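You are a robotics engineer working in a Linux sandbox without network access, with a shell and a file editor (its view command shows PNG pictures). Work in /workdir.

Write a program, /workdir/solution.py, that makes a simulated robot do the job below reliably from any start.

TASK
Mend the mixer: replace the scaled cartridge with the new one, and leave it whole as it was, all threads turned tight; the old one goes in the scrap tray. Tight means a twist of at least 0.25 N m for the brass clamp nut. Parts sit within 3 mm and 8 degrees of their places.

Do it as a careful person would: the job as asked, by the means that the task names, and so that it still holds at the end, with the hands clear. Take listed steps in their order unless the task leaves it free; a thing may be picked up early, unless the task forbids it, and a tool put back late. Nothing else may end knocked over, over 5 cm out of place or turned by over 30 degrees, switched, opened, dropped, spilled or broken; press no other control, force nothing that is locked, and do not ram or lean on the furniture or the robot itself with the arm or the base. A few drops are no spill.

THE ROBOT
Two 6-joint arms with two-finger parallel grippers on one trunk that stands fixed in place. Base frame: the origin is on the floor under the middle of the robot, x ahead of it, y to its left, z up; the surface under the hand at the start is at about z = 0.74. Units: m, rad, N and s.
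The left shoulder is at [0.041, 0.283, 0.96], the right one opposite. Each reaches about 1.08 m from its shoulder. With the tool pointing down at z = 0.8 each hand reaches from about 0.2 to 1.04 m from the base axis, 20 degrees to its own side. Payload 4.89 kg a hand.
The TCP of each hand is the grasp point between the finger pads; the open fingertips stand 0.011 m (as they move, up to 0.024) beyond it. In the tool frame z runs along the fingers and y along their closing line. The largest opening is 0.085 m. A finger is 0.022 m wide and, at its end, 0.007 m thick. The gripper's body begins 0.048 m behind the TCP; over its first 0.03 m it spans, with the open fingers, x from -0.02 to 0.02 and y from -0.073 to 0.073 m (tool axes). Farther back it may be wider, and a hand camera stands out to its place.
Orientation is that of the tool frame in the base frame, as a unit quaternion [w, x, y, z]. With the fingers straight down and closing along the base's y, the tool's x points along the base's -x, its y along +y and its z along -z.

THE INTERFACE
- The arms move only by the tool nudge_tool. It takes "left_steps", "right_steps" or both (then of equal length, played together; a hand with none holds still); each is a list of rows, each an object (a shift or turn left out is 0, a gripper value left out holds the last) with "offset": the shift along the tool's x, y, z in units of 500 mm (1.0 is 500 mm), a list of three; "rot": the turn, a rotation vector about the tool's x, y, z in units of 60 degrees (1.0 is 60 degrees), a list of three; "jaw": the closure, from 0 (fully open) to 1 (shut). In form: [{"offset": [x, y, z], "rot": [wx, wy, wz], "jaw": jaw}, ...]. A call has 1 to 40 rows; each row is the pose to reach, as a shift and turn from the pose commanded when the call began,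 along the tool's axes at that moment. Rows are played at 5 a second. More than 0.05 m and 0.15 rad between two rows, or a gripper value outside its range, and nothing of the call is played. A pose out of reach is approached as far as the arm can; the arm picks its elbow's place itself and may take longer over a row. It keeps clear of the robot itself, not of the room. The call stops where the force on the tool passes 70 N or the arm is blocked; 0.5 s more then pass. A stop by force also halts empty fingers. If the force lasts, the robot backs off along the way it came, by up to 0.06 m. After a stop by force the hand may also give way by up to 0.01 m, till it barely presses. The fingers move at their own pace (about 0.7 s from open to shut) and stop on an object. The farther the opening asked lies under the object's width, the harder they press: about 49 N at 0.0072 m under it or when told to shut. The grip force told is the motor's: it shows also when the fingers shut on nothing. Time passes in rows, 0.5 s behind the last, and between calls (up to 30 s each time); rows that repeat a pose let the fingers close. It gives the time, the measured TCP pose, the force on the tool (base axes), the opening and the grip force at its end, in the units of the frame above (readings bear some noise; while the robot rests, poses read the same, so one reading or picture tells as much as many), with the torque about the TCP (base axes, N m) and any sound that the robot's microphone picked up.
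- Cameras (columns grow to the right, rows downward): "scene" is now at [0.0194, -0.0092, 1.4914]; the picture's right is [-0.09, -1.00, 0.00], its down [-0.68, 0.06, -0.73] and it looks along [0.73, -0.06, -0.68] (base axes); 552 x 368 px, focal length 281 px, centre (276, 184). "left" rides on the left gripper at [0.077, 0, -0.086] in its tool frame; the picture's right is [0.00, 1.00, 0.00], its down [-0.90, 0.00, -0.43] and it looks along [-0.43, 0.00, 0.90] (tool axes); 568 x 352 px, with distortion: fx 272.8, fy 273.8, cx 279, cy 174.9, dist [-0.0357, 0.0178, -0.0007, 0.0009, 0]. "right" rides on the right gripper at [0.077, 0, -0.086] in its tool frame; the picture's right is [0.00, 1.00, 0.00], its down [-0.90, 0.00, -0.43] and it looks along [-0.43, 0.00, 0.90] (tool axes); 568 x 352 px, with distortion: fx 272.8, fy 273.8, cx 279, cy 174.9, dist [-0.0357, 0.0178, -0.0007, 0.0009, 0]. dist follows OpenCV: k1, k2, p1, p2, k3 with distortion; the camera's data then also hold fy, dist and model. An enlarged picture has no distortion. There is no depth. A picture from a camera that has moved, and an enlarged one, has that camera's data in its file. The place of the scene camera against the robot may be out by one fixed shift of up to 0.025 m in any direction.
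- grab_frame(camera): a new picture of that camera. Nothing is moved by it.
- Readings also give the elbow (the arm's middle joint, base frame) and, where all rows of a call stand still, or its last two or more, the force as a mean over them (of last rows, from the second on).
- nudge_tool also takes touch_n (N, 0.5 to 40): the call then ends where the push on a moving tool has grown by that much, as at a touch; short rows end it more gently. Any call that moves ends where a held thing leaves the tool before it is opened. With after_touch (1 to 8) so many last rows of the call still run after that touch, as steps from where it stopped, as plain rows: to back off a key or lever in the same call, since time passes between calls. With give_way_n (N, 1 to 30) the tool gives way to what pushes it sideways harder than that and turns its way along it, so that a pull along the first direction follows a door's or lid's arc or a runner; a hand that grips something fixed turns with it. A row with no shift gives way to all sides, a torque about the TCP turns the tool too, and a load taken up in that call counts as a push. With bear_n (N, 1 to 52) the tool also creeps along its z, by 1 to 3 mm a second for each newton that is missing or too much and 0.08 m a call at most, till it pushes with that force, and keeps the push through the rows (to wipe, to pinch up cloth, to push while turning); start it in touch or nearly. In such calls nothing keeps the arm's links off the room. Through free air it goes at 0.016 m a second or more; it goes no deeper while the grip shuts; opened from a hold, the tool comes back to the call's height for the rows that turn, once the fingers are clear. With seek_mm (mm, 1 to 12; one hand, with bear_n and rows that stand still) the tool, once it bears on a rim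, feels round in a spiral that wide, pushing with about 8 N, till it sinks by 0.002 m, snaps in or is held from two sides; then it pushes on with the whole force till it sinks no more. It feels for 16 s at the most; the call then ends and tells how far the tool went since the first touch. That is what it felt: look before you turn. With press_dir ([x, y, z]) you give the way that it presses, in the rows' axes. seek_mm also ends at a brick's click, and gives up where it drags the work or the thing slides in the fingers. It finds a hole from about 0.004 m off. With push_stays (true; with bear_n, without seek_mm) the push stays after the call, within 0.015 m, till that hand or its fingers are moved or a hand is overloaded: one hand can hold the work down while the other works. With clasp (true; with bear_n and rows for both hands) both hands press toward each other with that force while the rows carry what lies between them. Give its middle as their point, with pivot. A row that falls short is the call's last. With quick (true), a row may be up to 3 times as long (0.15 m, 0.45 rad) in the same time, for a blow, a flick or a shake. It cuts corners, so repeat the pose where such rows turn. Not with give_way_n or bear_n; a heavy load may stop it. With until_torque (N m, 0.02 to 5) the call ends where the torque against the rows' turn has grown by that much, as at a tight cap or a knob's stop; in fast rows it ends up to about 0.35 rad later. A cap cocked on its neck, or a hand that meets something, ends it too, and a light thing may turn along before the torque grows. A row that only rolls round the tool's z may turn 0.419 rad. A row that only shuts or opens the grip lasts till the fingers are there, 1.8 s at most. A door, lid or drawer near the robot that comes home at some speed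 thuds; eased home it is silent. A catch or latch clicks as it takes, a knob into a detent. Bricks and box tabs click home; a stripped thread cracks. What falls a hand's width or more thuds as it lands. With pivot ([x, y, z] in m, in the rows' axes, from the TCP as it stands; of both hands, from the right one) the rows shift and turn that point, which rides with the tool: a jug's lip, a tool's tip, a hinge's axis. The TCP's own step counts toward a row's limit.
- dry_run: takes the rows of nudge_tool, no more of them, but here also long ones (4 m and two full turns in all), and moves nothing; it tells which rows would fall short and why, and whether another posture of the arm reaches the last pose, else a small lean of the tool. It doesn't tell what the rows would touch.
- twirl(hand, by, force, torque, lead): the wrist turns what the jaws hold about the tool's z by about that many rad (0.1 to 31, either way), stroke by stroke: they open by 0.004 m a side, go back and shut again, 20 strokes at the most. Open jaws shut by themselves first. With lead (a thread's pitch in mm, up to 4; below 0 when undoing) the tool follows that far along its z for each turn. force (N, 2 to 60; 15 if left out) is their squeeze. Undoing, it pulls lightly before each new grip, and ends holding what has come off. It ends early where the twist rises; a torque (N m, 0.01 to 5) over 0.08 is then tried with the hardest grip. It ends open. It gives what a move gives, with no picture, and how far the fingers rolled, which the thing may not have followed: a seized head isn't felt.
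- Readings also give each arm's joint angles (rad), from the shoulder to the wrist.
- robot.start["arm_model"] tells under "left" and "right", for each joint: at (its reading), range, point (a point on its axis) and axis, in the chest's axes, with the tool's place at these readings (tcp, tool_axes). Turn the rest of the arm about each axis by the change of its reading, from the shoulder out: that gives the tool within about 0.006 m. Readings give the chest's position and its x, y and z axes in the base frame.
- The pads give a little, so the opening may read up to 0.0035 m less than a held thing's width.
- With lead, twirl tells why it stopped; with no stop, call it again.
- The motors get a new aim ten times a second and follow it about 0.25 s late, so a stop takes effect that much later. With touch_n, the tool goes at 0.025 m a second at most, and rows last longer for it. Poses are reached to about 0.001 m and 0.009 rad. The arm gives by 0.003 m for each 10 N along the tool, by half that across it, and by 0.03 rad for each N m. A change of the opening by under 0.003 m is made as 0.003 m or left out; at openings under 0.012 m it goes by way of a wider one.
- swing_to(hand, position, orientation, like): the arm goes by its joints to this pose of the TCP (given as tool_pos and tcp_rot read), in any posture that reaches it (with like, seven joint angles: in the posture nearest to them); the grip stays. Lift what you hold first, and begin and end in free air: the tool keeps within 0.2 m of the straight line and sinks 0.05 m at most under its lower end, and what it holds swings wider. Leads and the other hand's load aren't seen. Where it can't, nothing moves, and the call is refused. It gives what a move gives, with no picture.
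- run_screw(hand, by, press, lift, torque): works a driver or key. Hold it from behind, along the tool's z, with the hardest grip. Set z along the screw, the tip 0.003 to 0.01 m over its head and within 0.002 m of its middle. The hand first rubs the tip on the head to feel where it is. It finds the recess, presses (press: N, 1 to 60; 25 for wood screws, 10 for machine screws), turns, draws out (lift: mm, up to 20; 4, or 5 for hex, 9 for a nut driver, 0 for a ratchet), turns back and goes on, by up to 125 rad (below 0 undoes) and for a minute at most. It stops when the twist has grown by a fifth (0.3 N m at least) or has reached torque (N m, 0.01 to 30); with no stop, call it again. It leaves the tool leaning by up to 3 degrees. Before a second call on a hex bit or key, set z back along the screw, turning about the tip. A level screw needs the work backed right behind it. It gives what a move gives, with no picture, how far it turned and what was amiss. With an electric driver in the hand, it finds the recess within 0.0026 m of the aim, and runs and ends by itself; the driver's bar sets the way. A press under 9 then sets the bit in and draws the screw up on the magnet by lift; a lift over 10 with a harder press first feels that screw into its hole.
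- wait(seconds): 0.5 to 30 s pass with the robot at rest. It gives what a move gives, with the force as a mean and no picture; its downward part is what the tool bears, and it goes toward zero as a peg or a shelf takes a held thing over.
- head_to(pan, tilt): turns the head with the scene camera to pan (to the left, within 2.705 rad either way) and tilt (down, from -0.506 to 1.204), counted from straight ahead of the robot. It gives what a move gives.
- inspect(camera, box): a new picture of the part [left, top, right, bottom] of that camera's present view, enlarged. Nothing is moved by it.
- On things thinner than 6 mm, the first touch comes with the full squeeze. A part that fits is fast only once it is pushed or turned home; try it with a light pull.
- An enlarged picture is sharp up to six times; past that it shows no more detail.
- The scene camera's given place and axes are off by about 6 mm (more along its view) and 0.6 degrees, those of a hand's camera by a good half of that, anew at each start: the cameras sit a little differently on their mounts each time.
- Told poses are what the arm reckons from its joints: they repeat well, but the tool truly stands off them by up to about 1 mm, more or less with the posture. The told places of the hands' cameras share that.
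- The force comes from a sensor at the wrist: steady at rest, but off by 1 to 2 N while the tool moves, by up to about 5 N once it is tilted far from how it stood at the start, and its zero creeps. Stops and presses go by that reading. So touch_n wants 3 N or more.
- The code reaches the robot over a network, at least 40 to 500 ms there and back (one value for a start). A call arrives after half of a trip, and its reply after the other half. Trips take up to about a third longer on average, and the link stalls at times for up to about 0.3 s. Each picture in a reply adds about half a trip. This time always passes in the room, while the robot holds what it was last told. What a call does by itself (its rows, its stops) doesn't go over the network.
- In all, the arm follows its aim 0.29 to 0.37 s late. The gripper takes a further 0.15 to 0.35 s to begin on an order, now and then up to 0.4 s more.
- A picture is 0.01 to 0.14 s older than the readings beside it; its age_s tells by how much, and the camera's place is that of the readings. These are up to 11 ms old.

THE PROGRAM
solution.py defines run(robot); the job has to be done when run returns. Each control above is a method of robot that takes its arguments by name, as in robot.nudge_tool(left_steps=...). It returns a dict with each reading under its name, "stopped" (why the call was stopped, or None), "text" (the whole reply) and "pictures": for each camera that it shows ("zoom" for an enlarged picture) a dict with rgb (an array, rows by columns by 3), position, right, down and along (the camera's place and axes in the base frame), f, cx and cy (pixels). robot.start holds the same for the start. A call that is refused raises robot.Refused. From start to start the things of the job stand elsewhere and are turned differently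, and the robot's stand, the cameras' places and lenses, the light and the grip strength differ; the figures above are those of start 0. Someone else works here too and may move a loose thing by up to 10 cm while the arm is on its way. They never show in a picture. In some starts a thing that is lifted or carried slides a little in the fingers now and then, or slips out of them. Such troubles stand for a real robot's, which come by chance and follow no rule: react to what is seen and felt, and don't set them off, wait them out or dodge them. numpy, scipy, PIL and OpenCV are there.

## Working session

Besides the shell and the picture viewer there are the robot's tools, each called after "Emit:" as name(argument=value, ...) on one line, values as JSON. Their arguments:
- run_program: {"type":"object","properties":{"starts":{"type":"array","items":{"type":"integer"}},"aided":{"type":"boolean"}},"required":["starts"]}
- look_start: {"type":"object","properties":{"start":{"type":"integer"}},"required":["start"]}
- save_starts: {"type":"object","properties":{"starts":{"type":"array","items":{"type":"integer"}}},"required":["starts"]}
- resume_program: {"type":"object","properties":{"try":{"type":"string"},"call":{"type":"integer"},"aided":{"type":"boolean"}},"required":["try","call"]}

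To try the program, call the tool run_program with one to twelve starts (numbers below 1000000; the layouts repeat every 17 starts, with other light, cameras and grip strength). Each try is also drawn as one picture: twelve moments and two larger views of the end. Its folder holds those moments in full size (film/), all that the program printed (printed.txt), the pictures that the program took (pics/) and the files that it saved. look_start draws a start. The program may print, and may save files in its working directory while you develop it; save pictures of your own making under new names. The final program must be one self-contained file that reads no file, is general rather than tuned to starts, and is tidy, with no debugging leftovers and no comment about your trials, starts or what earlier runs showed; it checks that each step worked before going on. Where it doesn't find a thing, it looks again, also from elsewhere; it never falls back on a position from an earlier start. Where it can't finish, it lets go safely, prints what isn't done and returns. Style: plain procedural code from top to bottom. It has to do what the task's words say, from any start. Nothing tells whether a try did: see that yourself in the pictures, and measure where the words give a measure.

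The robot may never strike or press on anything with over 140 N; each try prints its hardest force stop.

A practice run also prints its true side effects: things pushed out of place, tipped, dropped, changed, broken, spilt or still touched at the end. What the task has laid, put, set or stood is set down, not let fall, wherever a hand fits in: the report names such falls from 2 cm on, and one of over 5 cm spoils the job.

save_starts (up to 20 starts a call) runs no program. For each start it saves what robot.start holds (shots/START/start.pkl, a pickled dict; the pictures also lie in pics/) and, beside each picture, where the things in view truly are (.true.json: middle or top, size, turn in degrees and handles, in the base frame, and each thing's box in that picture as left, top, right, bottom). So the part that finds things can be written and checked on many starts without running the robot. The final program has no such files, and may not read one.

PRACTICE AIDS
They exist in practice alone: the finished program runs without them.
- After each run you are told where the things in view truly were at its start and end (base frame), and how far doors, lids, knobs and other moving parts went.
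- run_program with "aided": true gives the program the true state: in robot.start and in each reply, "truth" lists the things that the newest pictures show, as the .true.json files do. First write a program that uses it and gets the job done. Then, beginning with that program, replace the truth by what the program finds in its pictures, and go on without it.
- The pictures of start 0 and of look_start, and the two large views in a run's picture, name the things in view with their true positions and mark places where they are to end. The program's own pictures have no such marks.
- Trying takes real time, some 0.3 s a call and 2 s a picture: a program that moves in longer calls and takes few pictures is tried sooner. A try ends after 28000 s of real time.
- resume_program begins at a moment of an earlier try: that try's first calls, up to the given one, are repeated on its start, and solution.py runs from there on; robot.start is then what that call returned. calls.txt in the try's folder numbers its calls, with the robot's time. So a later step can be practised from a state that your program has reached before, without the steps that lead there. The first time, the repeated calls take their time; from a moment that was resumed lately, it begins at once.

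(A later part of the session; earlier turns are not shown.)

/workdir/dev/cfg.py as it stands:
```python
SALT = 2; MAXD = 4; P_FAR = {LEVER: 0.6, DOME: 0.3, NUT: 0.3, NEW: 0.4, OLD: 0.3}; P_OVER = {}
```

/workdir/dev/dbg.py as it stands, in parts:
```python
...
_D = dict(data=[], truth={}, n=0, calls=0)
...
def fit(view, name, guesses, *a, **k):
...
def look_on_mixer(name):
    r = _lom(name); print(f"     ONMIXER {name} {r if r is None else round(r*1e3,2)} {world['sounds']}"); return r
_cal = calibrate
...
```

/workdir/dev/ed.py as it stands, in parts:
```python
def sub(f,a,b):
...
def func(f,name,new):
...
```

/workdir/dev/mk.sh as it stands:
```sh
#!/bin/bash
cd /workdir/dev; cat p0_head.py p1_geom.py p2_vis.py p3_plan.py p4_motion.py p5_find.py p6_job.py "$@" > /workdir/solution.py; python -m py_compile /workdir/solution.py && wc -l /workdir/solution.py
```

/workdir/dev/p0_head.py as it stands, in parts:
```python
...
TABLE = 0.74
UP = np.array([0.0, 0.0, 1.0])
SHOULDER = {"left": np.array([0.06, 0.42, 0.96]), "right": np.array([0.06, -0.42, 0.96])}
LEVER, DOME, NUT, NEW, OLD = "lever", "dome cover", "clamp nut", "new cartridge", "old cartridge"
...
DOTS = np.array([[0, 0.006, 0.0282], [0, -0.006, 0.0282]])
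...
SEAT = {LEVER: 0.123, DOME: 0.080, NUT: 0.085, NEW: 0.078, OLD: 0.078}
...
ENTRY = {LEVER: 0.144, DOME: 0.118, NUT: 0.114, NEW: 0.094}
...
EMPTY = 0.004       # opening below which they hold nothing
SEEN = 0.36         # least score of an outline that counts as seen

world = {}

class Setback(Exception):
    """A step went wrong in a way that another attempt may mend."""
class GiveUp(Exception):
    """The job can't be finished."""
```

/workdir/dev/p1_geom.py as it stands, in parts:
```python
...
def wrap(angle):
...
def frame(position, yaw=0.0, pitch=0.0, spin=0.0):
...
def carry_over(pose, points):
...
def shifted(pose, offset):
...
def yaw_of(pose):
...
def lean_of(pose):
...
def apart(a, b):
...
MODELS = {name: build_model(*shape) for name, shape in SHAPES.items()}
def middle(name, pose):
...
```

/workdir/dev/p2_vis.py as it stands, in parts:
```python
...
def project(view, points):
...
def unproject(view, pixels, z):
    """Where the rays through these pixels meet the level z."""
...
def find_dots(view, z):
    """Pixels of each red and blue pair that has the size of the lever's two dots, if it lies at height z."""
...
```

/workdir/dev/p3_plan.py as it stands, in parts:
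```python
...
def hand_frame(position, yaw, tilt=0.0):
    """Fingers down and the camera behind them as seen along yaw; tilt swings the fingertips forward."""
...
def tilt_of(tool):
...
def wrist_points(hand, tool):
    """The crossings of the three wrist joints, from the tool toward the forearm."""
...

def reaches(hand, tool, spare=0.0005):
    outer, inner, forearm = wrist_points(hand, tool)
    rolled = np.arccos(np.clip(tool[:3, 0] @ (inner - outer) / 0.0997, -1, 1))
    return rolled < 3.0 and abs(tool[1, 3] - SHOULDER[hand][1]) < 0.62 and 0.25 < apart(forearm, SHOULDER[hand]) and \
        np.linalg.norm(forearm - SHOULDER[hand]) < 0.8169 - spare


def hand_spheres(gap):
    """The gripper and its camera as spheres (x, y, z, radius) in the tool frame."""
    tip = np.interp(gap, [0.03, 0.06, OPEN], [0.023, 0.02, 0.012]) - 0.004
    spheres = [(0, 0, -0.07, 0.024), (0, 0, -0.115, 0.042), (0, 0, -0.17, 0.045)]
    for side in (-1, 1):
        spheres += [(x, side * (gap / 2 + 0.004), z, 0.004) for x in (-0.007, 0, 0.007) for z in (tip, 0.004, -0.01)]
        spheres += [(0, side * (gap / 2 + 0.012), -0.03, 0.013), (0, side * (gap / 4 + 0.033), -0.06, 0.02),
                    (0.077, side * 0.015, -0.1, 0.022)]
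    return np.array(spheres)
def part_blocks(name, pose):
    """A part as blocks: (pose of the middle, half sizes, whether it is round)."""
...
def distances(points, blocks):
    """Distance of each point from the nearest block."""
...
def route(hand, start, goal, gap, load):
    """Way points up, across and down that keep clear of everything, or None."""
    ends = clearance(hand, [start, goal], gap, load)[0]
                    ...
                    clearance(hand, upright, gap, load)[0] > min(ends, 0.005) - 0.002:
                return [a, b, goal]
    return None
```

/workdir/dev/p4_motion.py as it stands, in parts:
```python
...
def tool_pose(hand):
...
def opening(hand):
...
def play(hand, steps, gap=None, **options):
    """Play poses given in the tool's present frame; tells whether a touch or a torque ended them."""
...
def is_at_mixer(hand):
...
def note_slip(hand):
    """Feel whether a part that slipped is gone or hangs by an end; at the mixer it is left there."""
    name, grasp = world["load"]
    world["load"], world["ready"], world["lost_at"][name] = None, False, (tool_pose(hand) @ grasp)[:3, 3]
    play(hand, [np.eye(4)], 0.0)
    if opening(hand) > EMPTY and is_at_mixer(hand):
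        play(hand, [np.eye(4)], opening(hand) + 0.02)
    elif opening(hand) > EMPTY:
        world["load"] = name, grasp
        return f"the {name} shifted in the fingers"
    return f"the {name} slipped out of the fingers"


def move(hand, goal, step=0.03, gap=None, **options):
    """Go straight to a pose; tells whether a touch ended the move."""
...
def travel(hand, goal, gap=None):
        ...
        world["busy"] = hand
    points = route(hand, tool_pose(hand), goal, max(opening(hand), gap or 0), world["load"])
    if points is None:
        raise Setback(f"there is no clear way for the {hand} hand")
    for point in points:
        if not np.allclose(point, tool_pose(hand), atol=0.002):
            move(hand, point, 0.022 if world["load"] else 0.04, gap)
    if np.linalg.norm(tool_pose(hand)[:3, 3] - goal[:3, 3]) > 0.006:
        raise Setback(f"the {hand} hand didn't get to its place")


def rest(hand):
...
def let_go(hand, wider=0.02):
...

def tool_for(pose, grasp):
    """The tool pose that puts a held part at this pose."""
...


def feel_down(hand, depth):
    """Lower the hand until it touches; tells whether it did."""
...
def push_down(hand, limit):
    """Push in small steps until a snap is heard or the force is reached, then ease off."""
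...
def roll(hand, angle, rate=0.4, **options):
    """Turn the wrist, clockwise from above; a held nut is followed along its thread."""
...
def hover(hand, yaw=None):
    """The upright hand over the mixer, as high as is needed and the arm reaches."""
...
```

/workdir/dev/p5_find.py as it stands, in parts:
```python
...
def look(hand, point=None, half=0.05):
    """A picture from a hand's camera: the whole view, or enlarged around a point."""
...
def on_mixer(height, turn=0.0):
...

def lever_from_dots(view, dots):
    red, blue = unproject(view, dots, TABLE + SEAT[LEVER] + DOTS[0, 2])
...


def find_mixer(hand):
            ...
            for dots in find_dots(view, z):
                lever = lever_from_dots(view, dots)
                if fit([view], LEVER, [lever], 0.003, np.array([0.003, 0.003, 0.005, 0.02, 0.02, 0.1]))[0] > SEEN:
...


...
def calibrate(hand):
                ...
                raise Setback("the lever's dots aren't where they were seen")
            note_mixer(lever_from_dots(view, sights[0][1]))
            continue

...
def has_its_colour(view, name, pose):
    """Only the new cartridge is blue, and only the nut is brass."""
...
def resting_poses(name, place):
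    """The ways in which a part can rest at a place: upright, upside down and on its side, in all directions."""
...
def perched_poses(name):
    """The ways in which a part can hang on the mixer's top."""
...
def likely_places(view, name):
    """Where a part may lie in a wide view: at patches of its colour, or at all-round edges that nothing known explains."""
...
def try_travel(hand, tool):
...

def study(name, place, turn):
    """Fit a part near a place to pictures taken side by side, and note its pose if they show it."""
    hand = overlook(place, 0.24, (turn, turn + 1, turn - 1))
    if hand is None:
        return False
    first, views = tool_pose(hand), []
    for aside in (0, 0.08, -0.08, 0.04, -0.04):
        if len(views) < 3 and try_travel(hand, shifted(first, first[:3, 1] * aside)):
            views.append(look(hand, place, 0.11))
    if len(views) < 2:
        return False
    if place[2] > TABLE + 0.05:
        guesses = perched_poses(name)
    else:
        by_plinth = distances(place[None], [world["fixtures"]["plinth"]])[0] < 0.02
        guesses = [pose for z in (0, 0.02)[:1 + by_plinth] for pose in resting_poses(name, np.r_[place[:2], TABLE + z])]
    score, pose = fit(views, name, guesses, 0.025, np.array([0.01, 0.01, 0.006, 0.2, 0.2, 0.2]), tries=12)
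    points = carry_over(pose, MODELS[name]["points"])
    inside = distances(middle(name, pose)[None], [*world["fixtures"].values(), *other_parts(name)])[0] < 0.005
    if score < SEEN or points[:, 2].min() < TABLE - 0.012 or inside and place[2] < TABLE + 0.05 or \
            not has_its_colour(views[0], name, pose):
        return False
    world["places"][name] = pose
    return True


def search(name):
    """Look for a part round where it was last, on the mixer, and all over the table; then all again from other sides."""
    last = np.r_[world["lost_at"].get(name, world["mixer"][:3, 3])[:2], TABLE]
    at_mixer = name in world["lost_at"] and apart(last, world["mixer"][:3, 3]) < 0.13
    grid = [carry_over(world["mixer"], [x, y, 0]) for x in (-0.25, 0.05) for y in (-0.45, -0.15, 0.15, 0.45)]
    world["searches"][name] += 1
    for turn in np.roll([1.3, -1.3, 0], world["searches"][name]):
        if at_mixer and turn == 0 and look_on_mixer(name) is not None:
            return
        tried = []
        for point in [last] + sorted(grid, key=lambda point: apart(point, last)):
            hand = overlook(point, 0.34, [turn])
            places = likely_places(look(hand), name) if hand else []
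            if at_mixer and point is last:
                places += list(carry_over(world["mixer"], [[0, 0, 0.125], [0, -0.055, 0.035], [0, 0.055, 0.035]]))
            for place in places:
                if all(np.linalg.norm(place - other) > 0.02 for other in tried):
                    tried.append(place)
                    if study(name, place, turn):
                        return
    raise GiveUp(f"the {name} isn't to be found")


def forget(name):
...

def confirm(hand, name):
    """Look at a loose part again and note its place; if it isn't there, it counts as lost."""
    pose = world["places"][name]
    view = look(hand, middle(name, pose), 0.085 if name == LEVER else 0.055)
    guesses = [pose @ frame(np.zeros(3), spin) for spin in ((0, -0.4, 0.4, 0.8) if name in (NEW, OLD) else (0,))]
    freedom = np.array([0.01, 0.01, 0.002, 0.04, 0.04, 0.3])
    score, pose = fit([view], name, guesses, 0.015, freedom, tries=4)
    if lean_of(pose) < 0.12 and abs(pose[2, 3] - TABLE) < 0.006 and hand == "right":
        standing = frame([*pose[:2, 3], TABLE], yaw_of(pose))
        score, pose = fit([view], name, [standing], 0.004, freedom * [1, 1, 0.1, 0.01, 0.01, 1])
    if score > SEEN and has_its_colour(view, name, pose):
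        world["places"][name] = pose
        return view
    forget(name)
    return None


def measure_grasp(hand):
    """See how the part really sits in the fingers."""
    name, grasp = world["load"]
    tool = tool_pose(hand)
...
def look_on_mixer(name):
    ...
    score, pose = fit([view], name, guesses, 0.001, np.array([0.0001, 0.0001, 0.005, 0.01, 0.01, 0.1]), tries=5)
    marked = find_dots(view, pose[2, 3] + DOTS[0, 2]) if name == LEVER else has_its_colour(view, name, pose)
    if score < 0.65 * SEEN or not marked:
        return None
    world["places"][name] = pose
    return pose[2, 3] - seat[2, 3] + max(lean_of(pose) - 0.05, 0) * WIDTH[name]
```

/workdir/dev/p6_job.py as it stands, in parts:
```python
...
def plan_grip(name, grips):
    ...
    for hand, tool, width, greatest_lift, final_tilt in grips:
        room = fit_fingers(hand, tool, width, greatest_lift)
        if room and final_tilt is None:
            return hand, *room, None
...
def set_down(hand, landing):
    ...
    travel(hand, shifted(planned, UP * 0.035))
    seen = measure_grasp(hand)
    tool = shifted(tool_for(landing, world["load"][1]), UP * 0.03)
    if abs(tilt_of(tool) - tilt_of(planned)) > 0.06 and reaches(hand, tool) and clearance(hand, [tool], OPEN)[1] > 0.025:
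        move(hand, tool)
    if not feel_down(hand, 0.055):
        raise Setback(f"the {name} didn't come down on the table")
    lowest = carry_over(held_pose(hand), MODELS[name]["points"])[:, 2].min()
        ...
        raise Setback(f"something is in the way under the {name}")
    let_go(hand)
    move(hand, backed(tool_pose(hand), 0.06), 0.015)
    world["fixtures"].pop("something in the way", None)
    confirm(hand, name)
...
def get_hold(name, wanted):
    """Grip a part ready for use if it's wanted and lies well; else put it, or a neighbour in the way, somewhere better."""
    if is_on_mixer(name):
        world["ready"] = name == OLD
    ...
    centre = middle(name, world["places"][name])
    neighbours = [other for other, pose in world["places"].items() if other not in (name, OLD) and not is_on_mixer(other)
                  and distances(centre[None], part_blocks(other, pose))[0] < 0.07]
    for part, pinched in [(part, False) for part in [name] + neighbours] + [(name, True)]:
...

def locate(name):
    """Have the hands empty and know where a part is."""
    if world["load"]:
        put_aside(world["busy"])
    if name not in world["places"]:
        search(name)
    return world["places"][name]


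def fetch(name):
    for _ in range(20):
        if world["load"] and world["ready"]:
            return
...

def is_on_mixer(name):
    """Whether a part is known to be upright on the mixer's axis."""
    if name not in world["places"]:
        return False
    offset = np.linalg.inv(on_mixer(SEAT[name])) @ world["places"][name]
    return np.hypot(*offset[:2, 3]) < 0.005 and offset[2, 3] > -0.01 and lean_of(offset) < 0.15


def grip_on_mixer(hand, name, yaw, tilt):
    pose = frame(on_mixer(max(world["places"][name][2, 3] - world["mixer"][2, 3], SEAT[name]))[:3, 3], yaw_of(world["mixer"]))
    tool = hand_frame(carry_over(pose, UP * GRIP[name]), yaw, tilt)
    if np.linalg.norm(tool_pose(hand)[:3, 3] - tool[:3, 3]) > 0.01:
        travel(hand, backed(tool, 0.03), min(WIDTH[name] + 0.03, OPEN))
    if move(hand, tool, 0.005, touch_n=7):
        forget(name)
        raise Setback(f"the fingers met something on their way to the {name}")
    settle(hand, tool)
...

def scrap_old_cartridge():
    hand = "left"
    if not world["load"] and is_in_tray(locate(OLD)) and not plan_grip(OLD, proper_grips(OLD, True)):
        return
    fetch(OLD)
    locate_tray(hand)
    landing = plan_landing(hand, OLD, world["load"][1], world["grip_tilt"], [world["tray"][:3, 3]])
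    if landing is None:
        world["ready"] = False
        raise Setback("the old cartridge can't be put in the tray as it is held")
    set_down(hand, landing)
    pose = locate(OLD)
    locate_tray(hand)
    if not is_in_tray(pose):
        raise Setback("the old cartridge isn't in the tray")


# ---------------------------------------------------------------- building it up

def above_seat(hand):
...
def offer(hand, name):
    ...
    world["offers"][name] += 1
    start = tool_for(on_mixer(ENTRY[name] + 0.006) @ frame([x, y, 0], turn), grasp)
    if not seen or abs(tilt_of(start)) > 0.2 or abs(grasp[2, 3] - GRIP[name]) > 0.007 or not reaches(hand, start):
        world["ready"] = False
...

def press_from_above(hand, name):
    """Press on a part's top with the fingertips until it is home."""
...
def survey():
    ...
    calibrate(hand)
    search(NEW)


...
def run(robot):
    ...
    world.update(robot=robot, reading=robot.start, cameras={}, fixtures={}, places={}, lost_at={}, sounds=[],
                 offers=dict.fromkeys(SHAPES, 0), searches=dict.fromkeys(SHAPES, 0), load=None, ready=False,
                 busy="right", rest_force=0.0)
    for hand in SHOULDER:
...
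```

```bash
cd /workdir/dev && python - <<'E'
from ed import *
func('p5_find.py','study','''
def study(name, place, turn):
    """Fit a part near a place to pictures taken side by side; its score and pose."""
    hand = overlook(place, 0.24, (turn, turn + 1, turn - 1))
    first, views = hand and tool_pose(hand), []
    for aside in (0, 0.08, -0.08, 0.04, -0.04) if hand else ():
        if len(views) < 3 and try_travel(hand, shifted(first, first[:3, 1] * aside)):
            views.append(look(hand, place, 0.11))
    if len(views) < 2:
        return 0.0, None
    if place[2] > TABLE + 0.1:
        guesses = perched_poses(name)
    else:
        by_plinth = distances(place[None], [world["fixtures"]["plinth"]])[0] < 0.02
        guesses = [pose for z in (0, 0.02)[:1 + by_plinth] for pose in resting_poses(name, np.r_[place[:2], TABLE + z])]
    score, pose = fit(views, name, guesses, 0.025, np.array([0.01, 0.01, 0.006, 0.2, 0.2, 0.2]), tries=12)
    points = carry_over(pose, MODELS[name]["points"])
    sunk = points[:, 2].min() < TABLE - 0.012 or distances(points, world["fixtures"].values()).min() < -0.009
    return score * (not sunk and has_its_colour(views[0], name, pose)), pose


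def places_to_try(name, turn):
    """Places where a lost part may be: where it was, what shows round there, on the mixer, and what shows elsewhere."""
    last = np.r_[world["lost_at"][name][:2], TABLE + 0.02]
    from_mixer = apart(last, world["mixer"][:3, 3])
    if from_mixer > 0.1 and world["lost_at"][name][2] < TABLE + 0.045:
        yield last
    grid = [carry_over(world["mixer"], [x, y, 0]) for x in (-0.25, 0.05) for y in (-0.45, -0.15, 0.15, 0.45)]
    for point in [last] + sorted(grid, key=lambda point: apart(point, last)):
        hand = overlook(point, 0.34, [turn])
        yield from likely_places(look(hand), name) if hand else ()
        if point is last and from_mixer < 0.13:
            yield from carry_over(world["mixer"], [[0, 0, 0.125], [0, -0.055, 0.035], [0, 0.055, 0.035]])
''')
func('p5_find.py','search','''
def search(name):
    """Find a lost part: a clear find counts at once, a fair one after a whole round; each round looks from another side."""
    world["searches"][name] += 1
    for turn in np.roll([1.3, -1.3, 0], world["searches"][name]):
        if turn == 0 and name != NEW and apart(world["lost_at"][name], world["mixer"][:3, 3]) < 0.05:
            if look_on_mixer(name) is not None:
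                return
        tried, best, pose = [], SEEN, None
        for place in places_to_try(name, turn):
            if all(np.linalg.norm(place - other) > 0.02 for other in tried):
                tried.append(place)
                best, pose = max((best, pose), study(name, place, turn), key=lambda found: found[0])
                if best > CLEAR:
                    break
        if pose is not None:
            for other in loose_parts():
                if distances(middle(name, pose)[None], part_blocks(other, world["places"][other]))[0] < 0.008:
                    forget(other)
            world["places"][name] = pose
            return
    raise GiveUp(f"the {name} isn't to be found")
''')
func('p5_find.py','forget','''
def is_on_mixer(name):
    """Whether a part is known to be upright on the mixer's axis."""
    offset = np.linalg.inv(on_mixer(SEAT[name])) @ world["places"][name]
    return np.hypot(*offset[:2, 3]) < 0.005 and offset[2, 3] > -0.01 and lean_of(offset) < 0.15


def loose_parts():
    return [name for name in world["places"] if not is_on_mixer(name)]


def forget(name):
    """Count a part as lost, so that it is searched for before anything else is done."""
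    world["lost_at"].pop(name, None)
    world["lost_at"][name] = middle(name, world["places"].pop(name))
''')
func('p6_job.py','is_on_mixer','')
func('p5_find.py','confirm','''
def confirm(hand, name):
    """Look at a loose part again and note its place; if it isn't there, it counts as lost."""
    pose = world["places"][name]
    view = look(hand, middle(name, pose), 0.085 if name == LEVER else 0.055)
    guesses = [pose @ frame(np.zeros(3), spin) for spin in ((0, -0.4, 0.4, 0.8) if name in (NEW, OLD) else (0,))]
    if name == LEVER and lean_of(pose) < 0.8:
        z = pose[2, 3] + DOTS[0, 2]
        guesses = [lever_from_dots(view, dots, z) for dots in find_dots(view, z)] + guesses * bool(lean_of(pose) > 0.12)
    freedom = np.array([0.01, 0.01, 0.002, 0.04, 0.04, 0.3])
    score, pose = fit([view], name, guesses, 0.015, freedom, tries=4) if guesses else (0, pose)
    if score and lean_of(pose) < 0.12 and abs(pose[2, 3] - TABLE) < 0.006 and hand == "right":
        standing = frame([*pose[:2, 3], TABLE], yaw_of(pose))
        score, pose = fit([view], name, [standing], 0.004, freedom * [1, 1, 0.1, 0.01, 0.01, 1])
    if score > SEEN and has_its_colour(view, name, pose):
        world["places"][name] = pose
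        return view
    forget(name)
    return None
''')
func('p5_find.py','lever_from_dots','''
def lever_from_dots(view, dots, z):
    red, blue = unproject(view, dots, z)
    return frame((red + blue) / 2 - UP * DOTS[0, 2], np.arctan2(blue[0] - red[0], red[1] - blue[1]))
''')
sub('p5_find.py','lever = lever_from_dots(view, dots)','lever = lever_from_dots(view, dots, z)')
sub('p5_find.py','lever_from_dots(view, sights[0][1])','lever_from_dots(view, sights[0][1], top[2, 3])')
func('p5_find.py','measure_grasp','''
def match_dots(view, pose):
    """The lever's pose shifted and spun so that its dots lie where they are seen; None if they aren't seen."""
    for dots in find_dots(view, carry_over(pose, DOTS)[0, 2]):
        change = least_squares(lambda x: (project(view, carry_over(pose @ frame(x[:3], x[3]), DOTS)) - dots).ravel(),
                               np.zeros(4)).x
        if np.linalg.norm(change[:3]) < 0.02:
            return pose @ frame(change[:3], change[3])
    return None


def measure_grasp(hand):
    """See how the part really sits in the fingers; tells whether it was seen."""
    name, grasp = world["load"]
    tool = tool_pose(hand)
    view = look(hand, middle(name, tool @ grasp), 0.05)
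    spins = (0, -0.15, 0.15, -0.3, 0.3) if len(MODELS[name]["bars"]) else (0,)
    guesses = [tool @ frame([0, 0, sunk], 0, tilt) @ grasp @ frame(np.zeros(3), spin)
               for sunk in np.arange(5) * 0.007 for tilt in (0, -0.15, 0.15, -0.3, 0.3) for spin in spins]
    score, pose = fit([view], name, guesses, 0.008, np.array([0.003, 0.001, 0.003, 0.01, 0.08, 0.1]), tool[:3, :3], 6)
    if name == LEVER and lean_of(pose) < 0.4:
        pose = match_dots(view, pose)
    if score < SEEN or pose is None:
        return False
    world["load"] = name, np.linalg.inv(tool) @ pose
    return True
''')
sub('p5_find.py','''    marked = find_dots(view, pose[2, 3] + DOTS[0, 2]) if name == LEVER else has_its_colour(view, name, pose)
    if score < 0.65 * SEEN or not marked:
        return None
''','''    dotted = match_dots(view, pose) if name == LEVER else pose
    if score < 0.75 * SEEN or dotted is None or not has_its_colour(view, name, pose):
        return None
    pose = pose @ frame(np.zeros(3), yaw_of(dotted) - yaw_of(pose))
''')
sub('p0_head.py','''SEEN = 0.36         # least score of an outline that counts as seen
''','''SEEN = 0.36         # least score of an outline that counts as seen
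CLEAR = 0.5         # score that leaves no doubt
''')
sub('p4_motion.py','''    world["load"], world["ready"], world["lost_at"][name] = None, False, (tool_pose(hand) @ grasp)[:3, 3]
    play(hand, [np.eye(4)], 0.0)
    if opening(hand) > EMPTY and is_at_mixer(hand):
        play(hand, [np.eye(4)], opening(hand) + 0.02)
    elif opening(hand) > EMPTY:
        world["load"] = name, grasp
        return f"the {name} shifted in the fingers"
    return''','''    world["load"], world["ready"] = None, False
    play(hand, [np.eye(4)], 0.0)
    if opening(hand) > EMPTY and not is_at_mixer(hand):
        world["load"] = name, grasp
        return f"the {name} shifted in the fingers"
    for other in loose_parts():
        forget(other)
    world["places"][name] = tool_pose(hand) @ grasp
    forget(name)
    if opening(hand) > EMPTY:
        play(hand, [np.eye(4)], opening(hand) + 0.02)
    return''')
sub('p4_motion.py','''"""Feel whether a part that slipped is gone or hangs by an end; at the mixer it is left there."""''','''"""Feel whether a part that slipped hangs by an end; if not, it is lost, and so is all that it may have hit."""''')
sub('p4_motion.py','''    points = route(hand, tool_pose(hand), goal, max(opening(hand), gap or 0), world["load"])
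    if points is None:
        raise Setback(f"there is no clear way for the {hand} hand")
    for point in points:
        if not np.allclose(point, tool_pose(hand), atol=0.002):
            move(hand, point, 0.022 if world["load"] else 0.04, gap)
    if np.linalg.norm(tool_pose(hand)[:3, 3] - goal[:3, 3]) > 0.006:
        raise Setback(f"the {hand} hand didn't get to its place")
''','''    for point in route(hand, tool_pose(hand), goal, max(opening(hand), gap or 0), world["load"]):
        if not np.allclose(point, tool_pose(hand), atol=0.002):
            move(hand, point, 0.022 if world["load"] else 0.04, gap)
    if np.linalg.norm(tool_pose(hand)[:3, 3] - goal[:3, 3]) > 0.006:
        world["dead_ends"].append((hand, goal))
        raise Setback(f"the {hand} hand found no way to its place")
''')
sub('p3_plan.py','''keep clear of everything, or None."""''','''keep clear of everything; none if there is no such way."""''')
sub('p3_plan.py','''                return [a, b, goal]
    return None''','''                return [a, b, goal]
    return []''')
func('p3_plan.py','reaches','''
def reaches(hand, tool, spare=0.0005):
    """Whether a pose is within the arm's length and the wrist's range, and clear of the other arm at rest."""
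    outer, inner, forearm = wrist_points(hand, tool)
    rolled = np.arccos(np.clip(tool[:3, 0] @ (inner - outer) / 0.0997, -1, 1))
    across = max(abs(point[1] - SHOULDER[hand][1]) for point in (tool[:3, 3], outer, inner))
    return rolled < 3.0 and across < 0.62 and 0.25 < apart(forearm, SHOULDER[hand]) and \\
        np.linalg.norm(forearm - SHOULDER[hand]) < 0.8169 - spare


def is_dead_end(hand, tool):
    """Whether the hand has failed to get to a pose like this one."""
    return any(hand == tried and np.linalg.norm(pose[:3, 3] - tool[:3, 3]) < 0.07 and np.trace(pose[:3, :3].T @ tool[:3, :3]) > 2.8
               for tried, pose in world["dead_ends"])
''')
func('p4_motion.py','tool_for','''
def tool_for(pose, grasp, extra_tilt=0.0):
    """The tool pose that puts a held part at this pose."""
    tool = pose @ np.linalg.inv(grasp)
    tool = hand_frame(tool[:3, 3], yaw_of(tool), tilt_of(tool) + extra_tilt)
    return shifted(tool, pose[:3, 3] - (tool @ grasp)[:3, 3])
''')
sub('p6_job.py','''    start = tool_for(on_mixer(ENTRY[name] + 0.006) @ frame([x, y, 0], turn), grasp)
''','''    for extra_tilt in (0, 0.012, 0.024, 0.036):
        start = tool_for(on_mixer(ENTRY[name] + 0.006) @ frame([x, y, 0], turn), grasp, extra_tilt)
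        if reaches(hand, start):
            break
''')
sub('p6_job.py','''aside > 0.006 and height > -0.004 and \\
''','''aside > 0.006 and height > -0.004 and \\
                    not is_dead_end(hand, tool) and ''')
sub('p6_job.py','''and                     clearance''','''and clearance''')
sub('p6_job.py','''        room = fit_fingers(hand, tool, width, greatest_lift)
''','''        room = not is_dead_end(hand, tool) and fit_fingers(hand, tool, width, greatest_lift)
''')
sub('p6_job.py','''    if not feel_down(hand, 0.055):
        raise''','''    if not feel_down(hand, tool_pose(hand)[2, 3] - TABLE):
        raise''')
sub('p6_job.py','''    neighbours = [other for other, pose in world["places"].items() if other not in (name, OLD) and not is_on_mixer(other)
                  and distances(centre[None], part_blocks(other, pose))[0] < 0.07]''','''    neighbours = [other for other in loose_parts()
                  if other != name and distances(centre[None], part_blocks(other, world["places"][other]))[0] < 0.07]''')
func('p6_job.py','locate','''
def locate(name):
    """Have the hands empty and know where all parts are; gives this one's pose."""
    if world["load"]:
        put_aside(world["busy"])
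    for _ in range(12):
        lost = [part for part in world["lost_at"] if part not in world["places"]]
        if not lost:
            return world["places"][name]
        search(lost[0])
    raise GiveUp("the parts can't be told apart")
''')
sub('p6_job.py','''        raise Setback("the old cartridge isn't in the tray")
''','''        raise Setback("the old cartridge isn't in the tray")
''')
func('p6_job.py','scrap_old_cartridge','''
def scrap_old_cartridge():
    hand = "left"
    if world["load"] or not is_in_tray(locate(OLD)) or plan_grip(OLD, proper_grips(OLD, True)):
        fetch(OLD)
        locate_tray(hand)
        landing = plan_landing(hand, OLD, world["load"][1], world["grip_tilt"], [world["tray"][:3, 3]])
        if landing is None:
            world["ready"] = False
            raise Setback("the old cartridge can't be put in the tray as it is held")
        set_down(hand, landing)
    pose = locate(OLD)
    locate_tray(hand)
    if not is_in_tray(pose):
        raise Setback("the old cartridge isn't in the tray")
    world["fixtures"]["scrap"] = frame(middle(OLD, pose)), [0.03, 0, 0.05], True
    del world["places"][OLD]
    world["lost_at"].pop(OLD, None)
''')
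sub('p6_job.py','''    search(NEW)
''','''    world["lost_at"][NEW] = on_mixer(0)[:3, 3] + [0, -0.14, 0.1]
''')
sub('p6_job.py','''load=None, ready=False,
''','''load=None, ready=False, dead_ends=[],
''')
func('p6_job.py','push_on','''
def square_up(hand, name):
    """Turn the seated cartridge or lever to the middle of its play."""
    off = wrap(yaw_of(world["places"][name]) - yaw_of(world["mixer"]))
    if name in (NEW, LEVER) and abs(off) > 0.06:
        grip_on_mixer(hand, name, yaw_of(world["mixer"]), 0)
        play(hand, [frame(np.zeros(3), off * share) for share in (0.3, 0.6, 1, 1)], until_torque=0.3)
        release(hand)
        return True
    return False


def push_on(name):
    """Fit the new cartridge, the dome or the lever."""
    hand = "right"
    fetch(name)
    offer(hand, name)
    world["sounds"].clear()
    push_down(hand, 18)
    if name == NEW and above_seat(hand) > 0.006:
        world["ready"] = world["offers"][name] % 2 == 1
        raise Setback("the new cartridge's key isn't in the notch")
    release(hand)
    for attempt in range(4):
        home = is_home(name)
        if home and (attempt == 3 or not square_up(hand, name)):
            return
        if not home and attempt < 3:
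            press_from_above(hand, name)
    if world["places"][name][2, 3] > on_mixer(SEAT[name] + 0.001)[2, 3]:
        raise Setback(f"the {name} didn't go home")
''')
sub('p6_job.py','''def press_from_above(''','''def release(hand):
    """Let go of a part on the mixer and rise clear of it."""
    let_go(hand)
    move(hand, hand_frame(hover(hand)[:3, 3], yaw_of(tool_pose(hand))), 0.01)


def press_from_above(''')
sub('p6_job.py','''    let_go(hand)
    move(hand, hand_frame(hover(hand)[:3, 3], yaw_of(tool_pose(hand))), 0.01)
    if not is_home(NUT)''','''    release(hand)
    if not is_home(NUT)''')
sub('dbg.py','''{r if r is None else round(r*1e3,2)} {world['sounds']}''','''{r if r is None else (round(r*1e3,2), round(np.degrees(yaw_of(world['places'][name])),1))} true {_D['truth'].get(name, {}).get('yaw')} {world['sounds']}''')
E
grep -n "lost_at" p*.py | cut -c1-140; ./mk.sh dbg.py inj.py cfg.py
```

```text
p5_find.py:235:    last = np.r_[world["lost_at"][name][:2], TABLE + 0.02]
p5_find.py:237:    if from_mixer > 0.1 and world["lost_at"][name][2] < TABLE + 0.045:
p5_find.py:251:        if turn == 0 and name != NEW and apart(world["lost_at"][name], world["mixer"][:3, 3]) < 0.05:
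p5_find.py:282:    world["lost_at"].pop(name, None)
p5_find.py:283:    world["lost_at"][name] = middle(name, world["places"].pop(name))
p6_job.py:177:        lost = [part for part in world["lost_at"] if part not in world["places"]]
p6_job.py:299:    world["lost_at"].pop(OLD, None)
p6_job.py:425:    world["lost_at"][NEW] = on_mixer(0)[:3, 3] + [0, -0.14, 0.1]
p6_job.py:459:    world.update(robot=robot, reading=robot.start, cameras={}, fixtures={}, places={}, lost_at={}, sounds=[],
1512 /workdir/solution.py
```

```bash
cd /workdir; ls; ls dev; wc -l dev/p*.py; cat dev/mk.sh; cat dev/p0_head.py dev/p1_geom.py
```

```text
__pycache__
dev
dev_bak020
pics
runs
shots
solution.py
start0
brief.sh
cal0.py
calx.pkl
cfg.py
data.py
dbg.py
e1.py
e10.py
e2.py
e3.py
e4.py
e5.py
e6.py
e7.py
e8.py
e9.py
ed.py
ev.py
ev2.py
inj.py
lib0.py
mk.sh
mont.py
p0_head.py
p1_geom.py
p2_vis.py
p3_plan.py
p4_motion.py
p5_find.py
p6_job.py
sum.sh
t1.py
t_acc.py
t_cal.py
t_cand.py
t_dots.py
t_hand.py
t_on.py
t_plan.py
t_sc.py
t_sc2.py
t_st.py
t_st2.py
tune.py
   61 dev/p0_head.py
  101 dev/p1_geom.py
  148 dev/p2_vis.py
  119 dev/p3_plan.py
  173 dev/p4_motion.py
  345 dev/p5_find.py
  488 dev/p6_job.py
 1435 total
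#!/bin/bash
cd /workdir/dev; cat p0_head.py p1_geom.py p2_vis.py p3_plan.py p4_motion.py p5_find.py p6_job.py "$@" > /workdir/solution.py; python -m py_compile /workdir/solution.py && wc -l /workdir/solution.py
"""Replace the scaled cartridge of a mixer tap.

The right hand strips the mixer (lever, dome, nut) and builds it up again; the left hand
carries the old cartridge to the scrap tray.  Things are found by fitting their outlines
to the pictures of the hand cameras.  Poses are 4 x 4 matrices in the base frame.  A part's
frame has its origin in the middle of its underside, z up its axis, and its key or handle
toward -x.
"""
import itertools
import re

import cv2
import numpy as np
from scipy.optimize import least_squares
from scipy.spatial.transform import Rotation

TABLE = 0.74
UP = np.array([0.0, 0.0, 1.0])
SHOULDER = {"left": np.array([0.06, 0.42, 0.96]), "right": np.array([0.06, -0.42, 0.96])}
LEVER, DOME, NUT, NEW, OLD = "lever", "dome cover", "clamp nut", "new cartridge", "old cartridge"

# Shapes in mm: a turned profile (radius, height) and bars (x0, x1, half width, z0, z1, rise at x0).
CARTRIDGE = ([(0, 0), (17.1, 0), (17.1, 35), (11, 35), (11, 42), (0, 42)],
             [(-4.4, 4.4, 4.4, 42, 65.5, 0), (-20.8, -17, 3.5, 3.5, 14.8, 0)])
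SHAPES = {
    LEVER: ([(0, 0), (23, 0), (23, 22.9), (17.7, 28.3), (0, 28.3)], [(-88, -20, 8, 17, 25.3, 10.3)]),
    DOME: ([(26.6, 0), (28.6, 0), (28.6, 35.8), (24.7, 42), (13.4, 42), (13.4, 39.3), (26.6, 35)], []),
    NUT: ([(22.2, 0), (24.4, 0), (24.4, 32), (12.3, 32), (12.3, 28), (22.2, 28)], []),
    NEW: CARTRIDGE,
    OLD: CARTRIDGE,
}
DOTS = np.array([[0, 0.006, 0.0282], [0, -0.006, 0.0282]])

# Width between the fingers, height of the grip over the underside, and height of the underside on the mixer.
WIDTH = {LEVER: 0.046, DOME: 0.058, NUT: 0.051, NEW: 0.035, OLD: 0.035}
GRIP = {LEVER: 0.0235, DOME: 0.027, NUT: 0.024, NEW: 0.044, OLD: 0.045}
SEAT = {LEVER: 0.123, DOME: 0.080, NUT: 0.085, NEW: 0.078, OLD: 0.078}
# Height at which a part's underside begins to meet the mixer, and how far above its seat it may stop when it goes on well.
ENTRY = {LEVER: 0.144, DOME: 0.118, NUT: 0.114, NEW: 0.094}
PLAY = {LEVER: 0.008, DOME: 0.008, NUT: 0.013, NEW: 0.0145}
# Shifts and turns with which a part is offered to its seat, one after the other.
DITHER = [(0, 0, 0), (0, 0, 0), (0.001, 0, 0.04), (-0.001, 0, -0.04), (0, 0.001, -0.04), (0, -0.001, 0.04)]
HOVER = 0.182       # height of the hand over the mixer's foot where a held part clears the stem
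PITCH = 0.002       # of the nut's thread
STROKE = 4.2        # turn of the wrist for each grip on the nut
TIGHT = 0.5         # twist for the nut, N m
OPEN = 0.085        # widest opening of the fingers
EMPTY = 0.004       # opening below which they hold nothing
SEEN = 0.36         # least score of an outline that counts as seen
CLEAR = 0.5         # score that leaves no doubt

world = {}


class Setback(Exception):
    """A step went wrong in a way that another attempt may mend."""


class GiveUp(Exception):
    """The job can't be finished."""


# ---------------------------------------------------------------- geometry

def wrap(angle):
    return (angle + np.pi) % (2 * np.pi) - np.pi


def direction(yaw):
    return np.array([np.cos(yaw), np.sin(yaw), 0.0])


def frame(position, yaw=0.0, pitch=0.0, spin=0.0):
    pose = np.eye(4)
    pose[:3, :3] = Rotation.from_euler("ZYZ", [yaw, pitch, spin]).as_matrix()
    pose[:3, 3] = position
    return pose


def carry_over(pose, points):
    return np.asarray(points) @ pose[:3, :3].T + pose[:3, 3]


def shifted(pose, offset):
    return frame(offset) @ pose


def twisted(pose, point, twist):
    """The pose shifted by twist[:3] and turned by the rotation vector twist[3:] about a point."""
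    motion = np.eye(4)
    motion[:3, :3] = Rotation.from_rotvec(twist[3:]).as_matrix()
    motion[:3, 3] = point - motion[:3, :3] @ point + twist[:3]
    return motion @ pose


def yaw_of(pose):
    return np.arctan2(-pose[0, 1], pose[1, 1])


def lean_of(pose):
    return np.arccos(np.clip(pose[2, 2], -1, 1))


def apart(a, b):
    return np.hypot(a[0] - b[0], a[1] - b[1])


# ---------------------------------------------------------------- part models

def build_model(profile, bars):
    """Edge points with tangents, straight walls and a solid cross-section of a part."""
    profile, bars = np.array(profile) / 1000, np.array(bars).reshape(-1, 6) / 1000
    points, tangents = [], []
    for radius, z in profile[profile[:, 0] > 0]:
        a = np.linspace(0, 2 * np.pi, int(radius * 2500), endpoint=False)
        points.append(np.c_[radius * np.cos(a), radius * np.sin(a), z + 0 * a])
        tangents.append(np.c_[-np.sin(a), np.cos(a), 0 * a])
    for x0, x1, half, z0, z1, rise in bars:
        corners = np.array([[x, y, z + rise * (x == x0)] for x in (x0, x1) for y in (-half, half) for z in (z0, z1)])
        for i, j in [(i, i | bit) for i in range(8) for bit in (1, 2, 4) if not i & bit]:
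            edge = corners[j] - corners[i]
            count = max(2, int(np.linalg.norm(edge) ** 0.5 * 55))
            points.append(corners[i] + np.outer((np.arange(count) + 0.5) / count, edge))
            tangents.append(np.tile(edge / np.linalg.norm(edge), (count, 1)))
    section = np.zeros((500, 500), np.uint8)
    both_sides = np.r_[profile, profile * [-1, 1]].reshape(2, -1, 2)
    for side in both_sides:
        cv2.fillPoly(section, [np.round(side * 5000 + [250, 20]).astype(np.int32)], 1)
    radius = profile[:, 0].max()
    wall = profile[profile[:, 0] == radius, 1]
    return dict(points=np.vstack(points), tangents=np.vstack(tangents), bars=bars, radius=radius,
                wall=np.arange(wall.min() + 0.001, wall.max(), 0.0025), height=profile[:, 1].max(),
                section=cv2.erode(section, np.ones((5, 5), np.uint8)) > 0)


MODELS = {name: build_model(*shape) for name, shape in SHAPES.items()}


def middle(name, pose):
    return carry_over(pose, UP * MODELS[name]["wall"].mean())


def outline(name, pose, eye):
    """The edge points of a part that are seen from the eye, and their tangents."""
    model = MODELS[name]
    eye = carry_over(np.linalg.inv(pose), eye)
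    points, tangents = model["points"], model["tangents"]
    if np.hypot(*eye[:2]) > model["radius"]:
        spread = np.arccos(model["radius"] / np.hypot(*eye[:2]))
        for angle in np.arctan2(eye[1], eye[0]) + np.array([spread, -spread]):
            points = np.r_[points, direction(angle) * model["radius"] + np.outer(model["wall"], UP)]
            tangents = np.r_[tangents, np.tile(UP, (len(model["wall"]), 1))]
    rays = (eye - points) / np.linalg.norm(eye - points, axis=1, keepdims=True)
    x, y, z = (points[:, None] + rays[:, None] * np.geomspace(0.001, 0.07, 36)[:, None]).T
    hidden = model["section"][np.clip(z * 5000 + 20.5, 0, 499).astype(int),
                              np.clip(np.hypot(x, y) * 5000 + 250.5, 0, 499).astype(int)]
    for x0, x1, half, z0, z1, rise in model["bars"]:
        level = z - rise * (x1 - x) / (x1 - x0)
        hidden |= np.minimum.reduce([x - x0, x1 - x, half - abs(y), level - z0, z1 - level]) > 0.0002
    seen = ~hidden.any(0)
    return carry_over(pose, points[seen]), tangents[seen] @ pose[:3, :3].T
```

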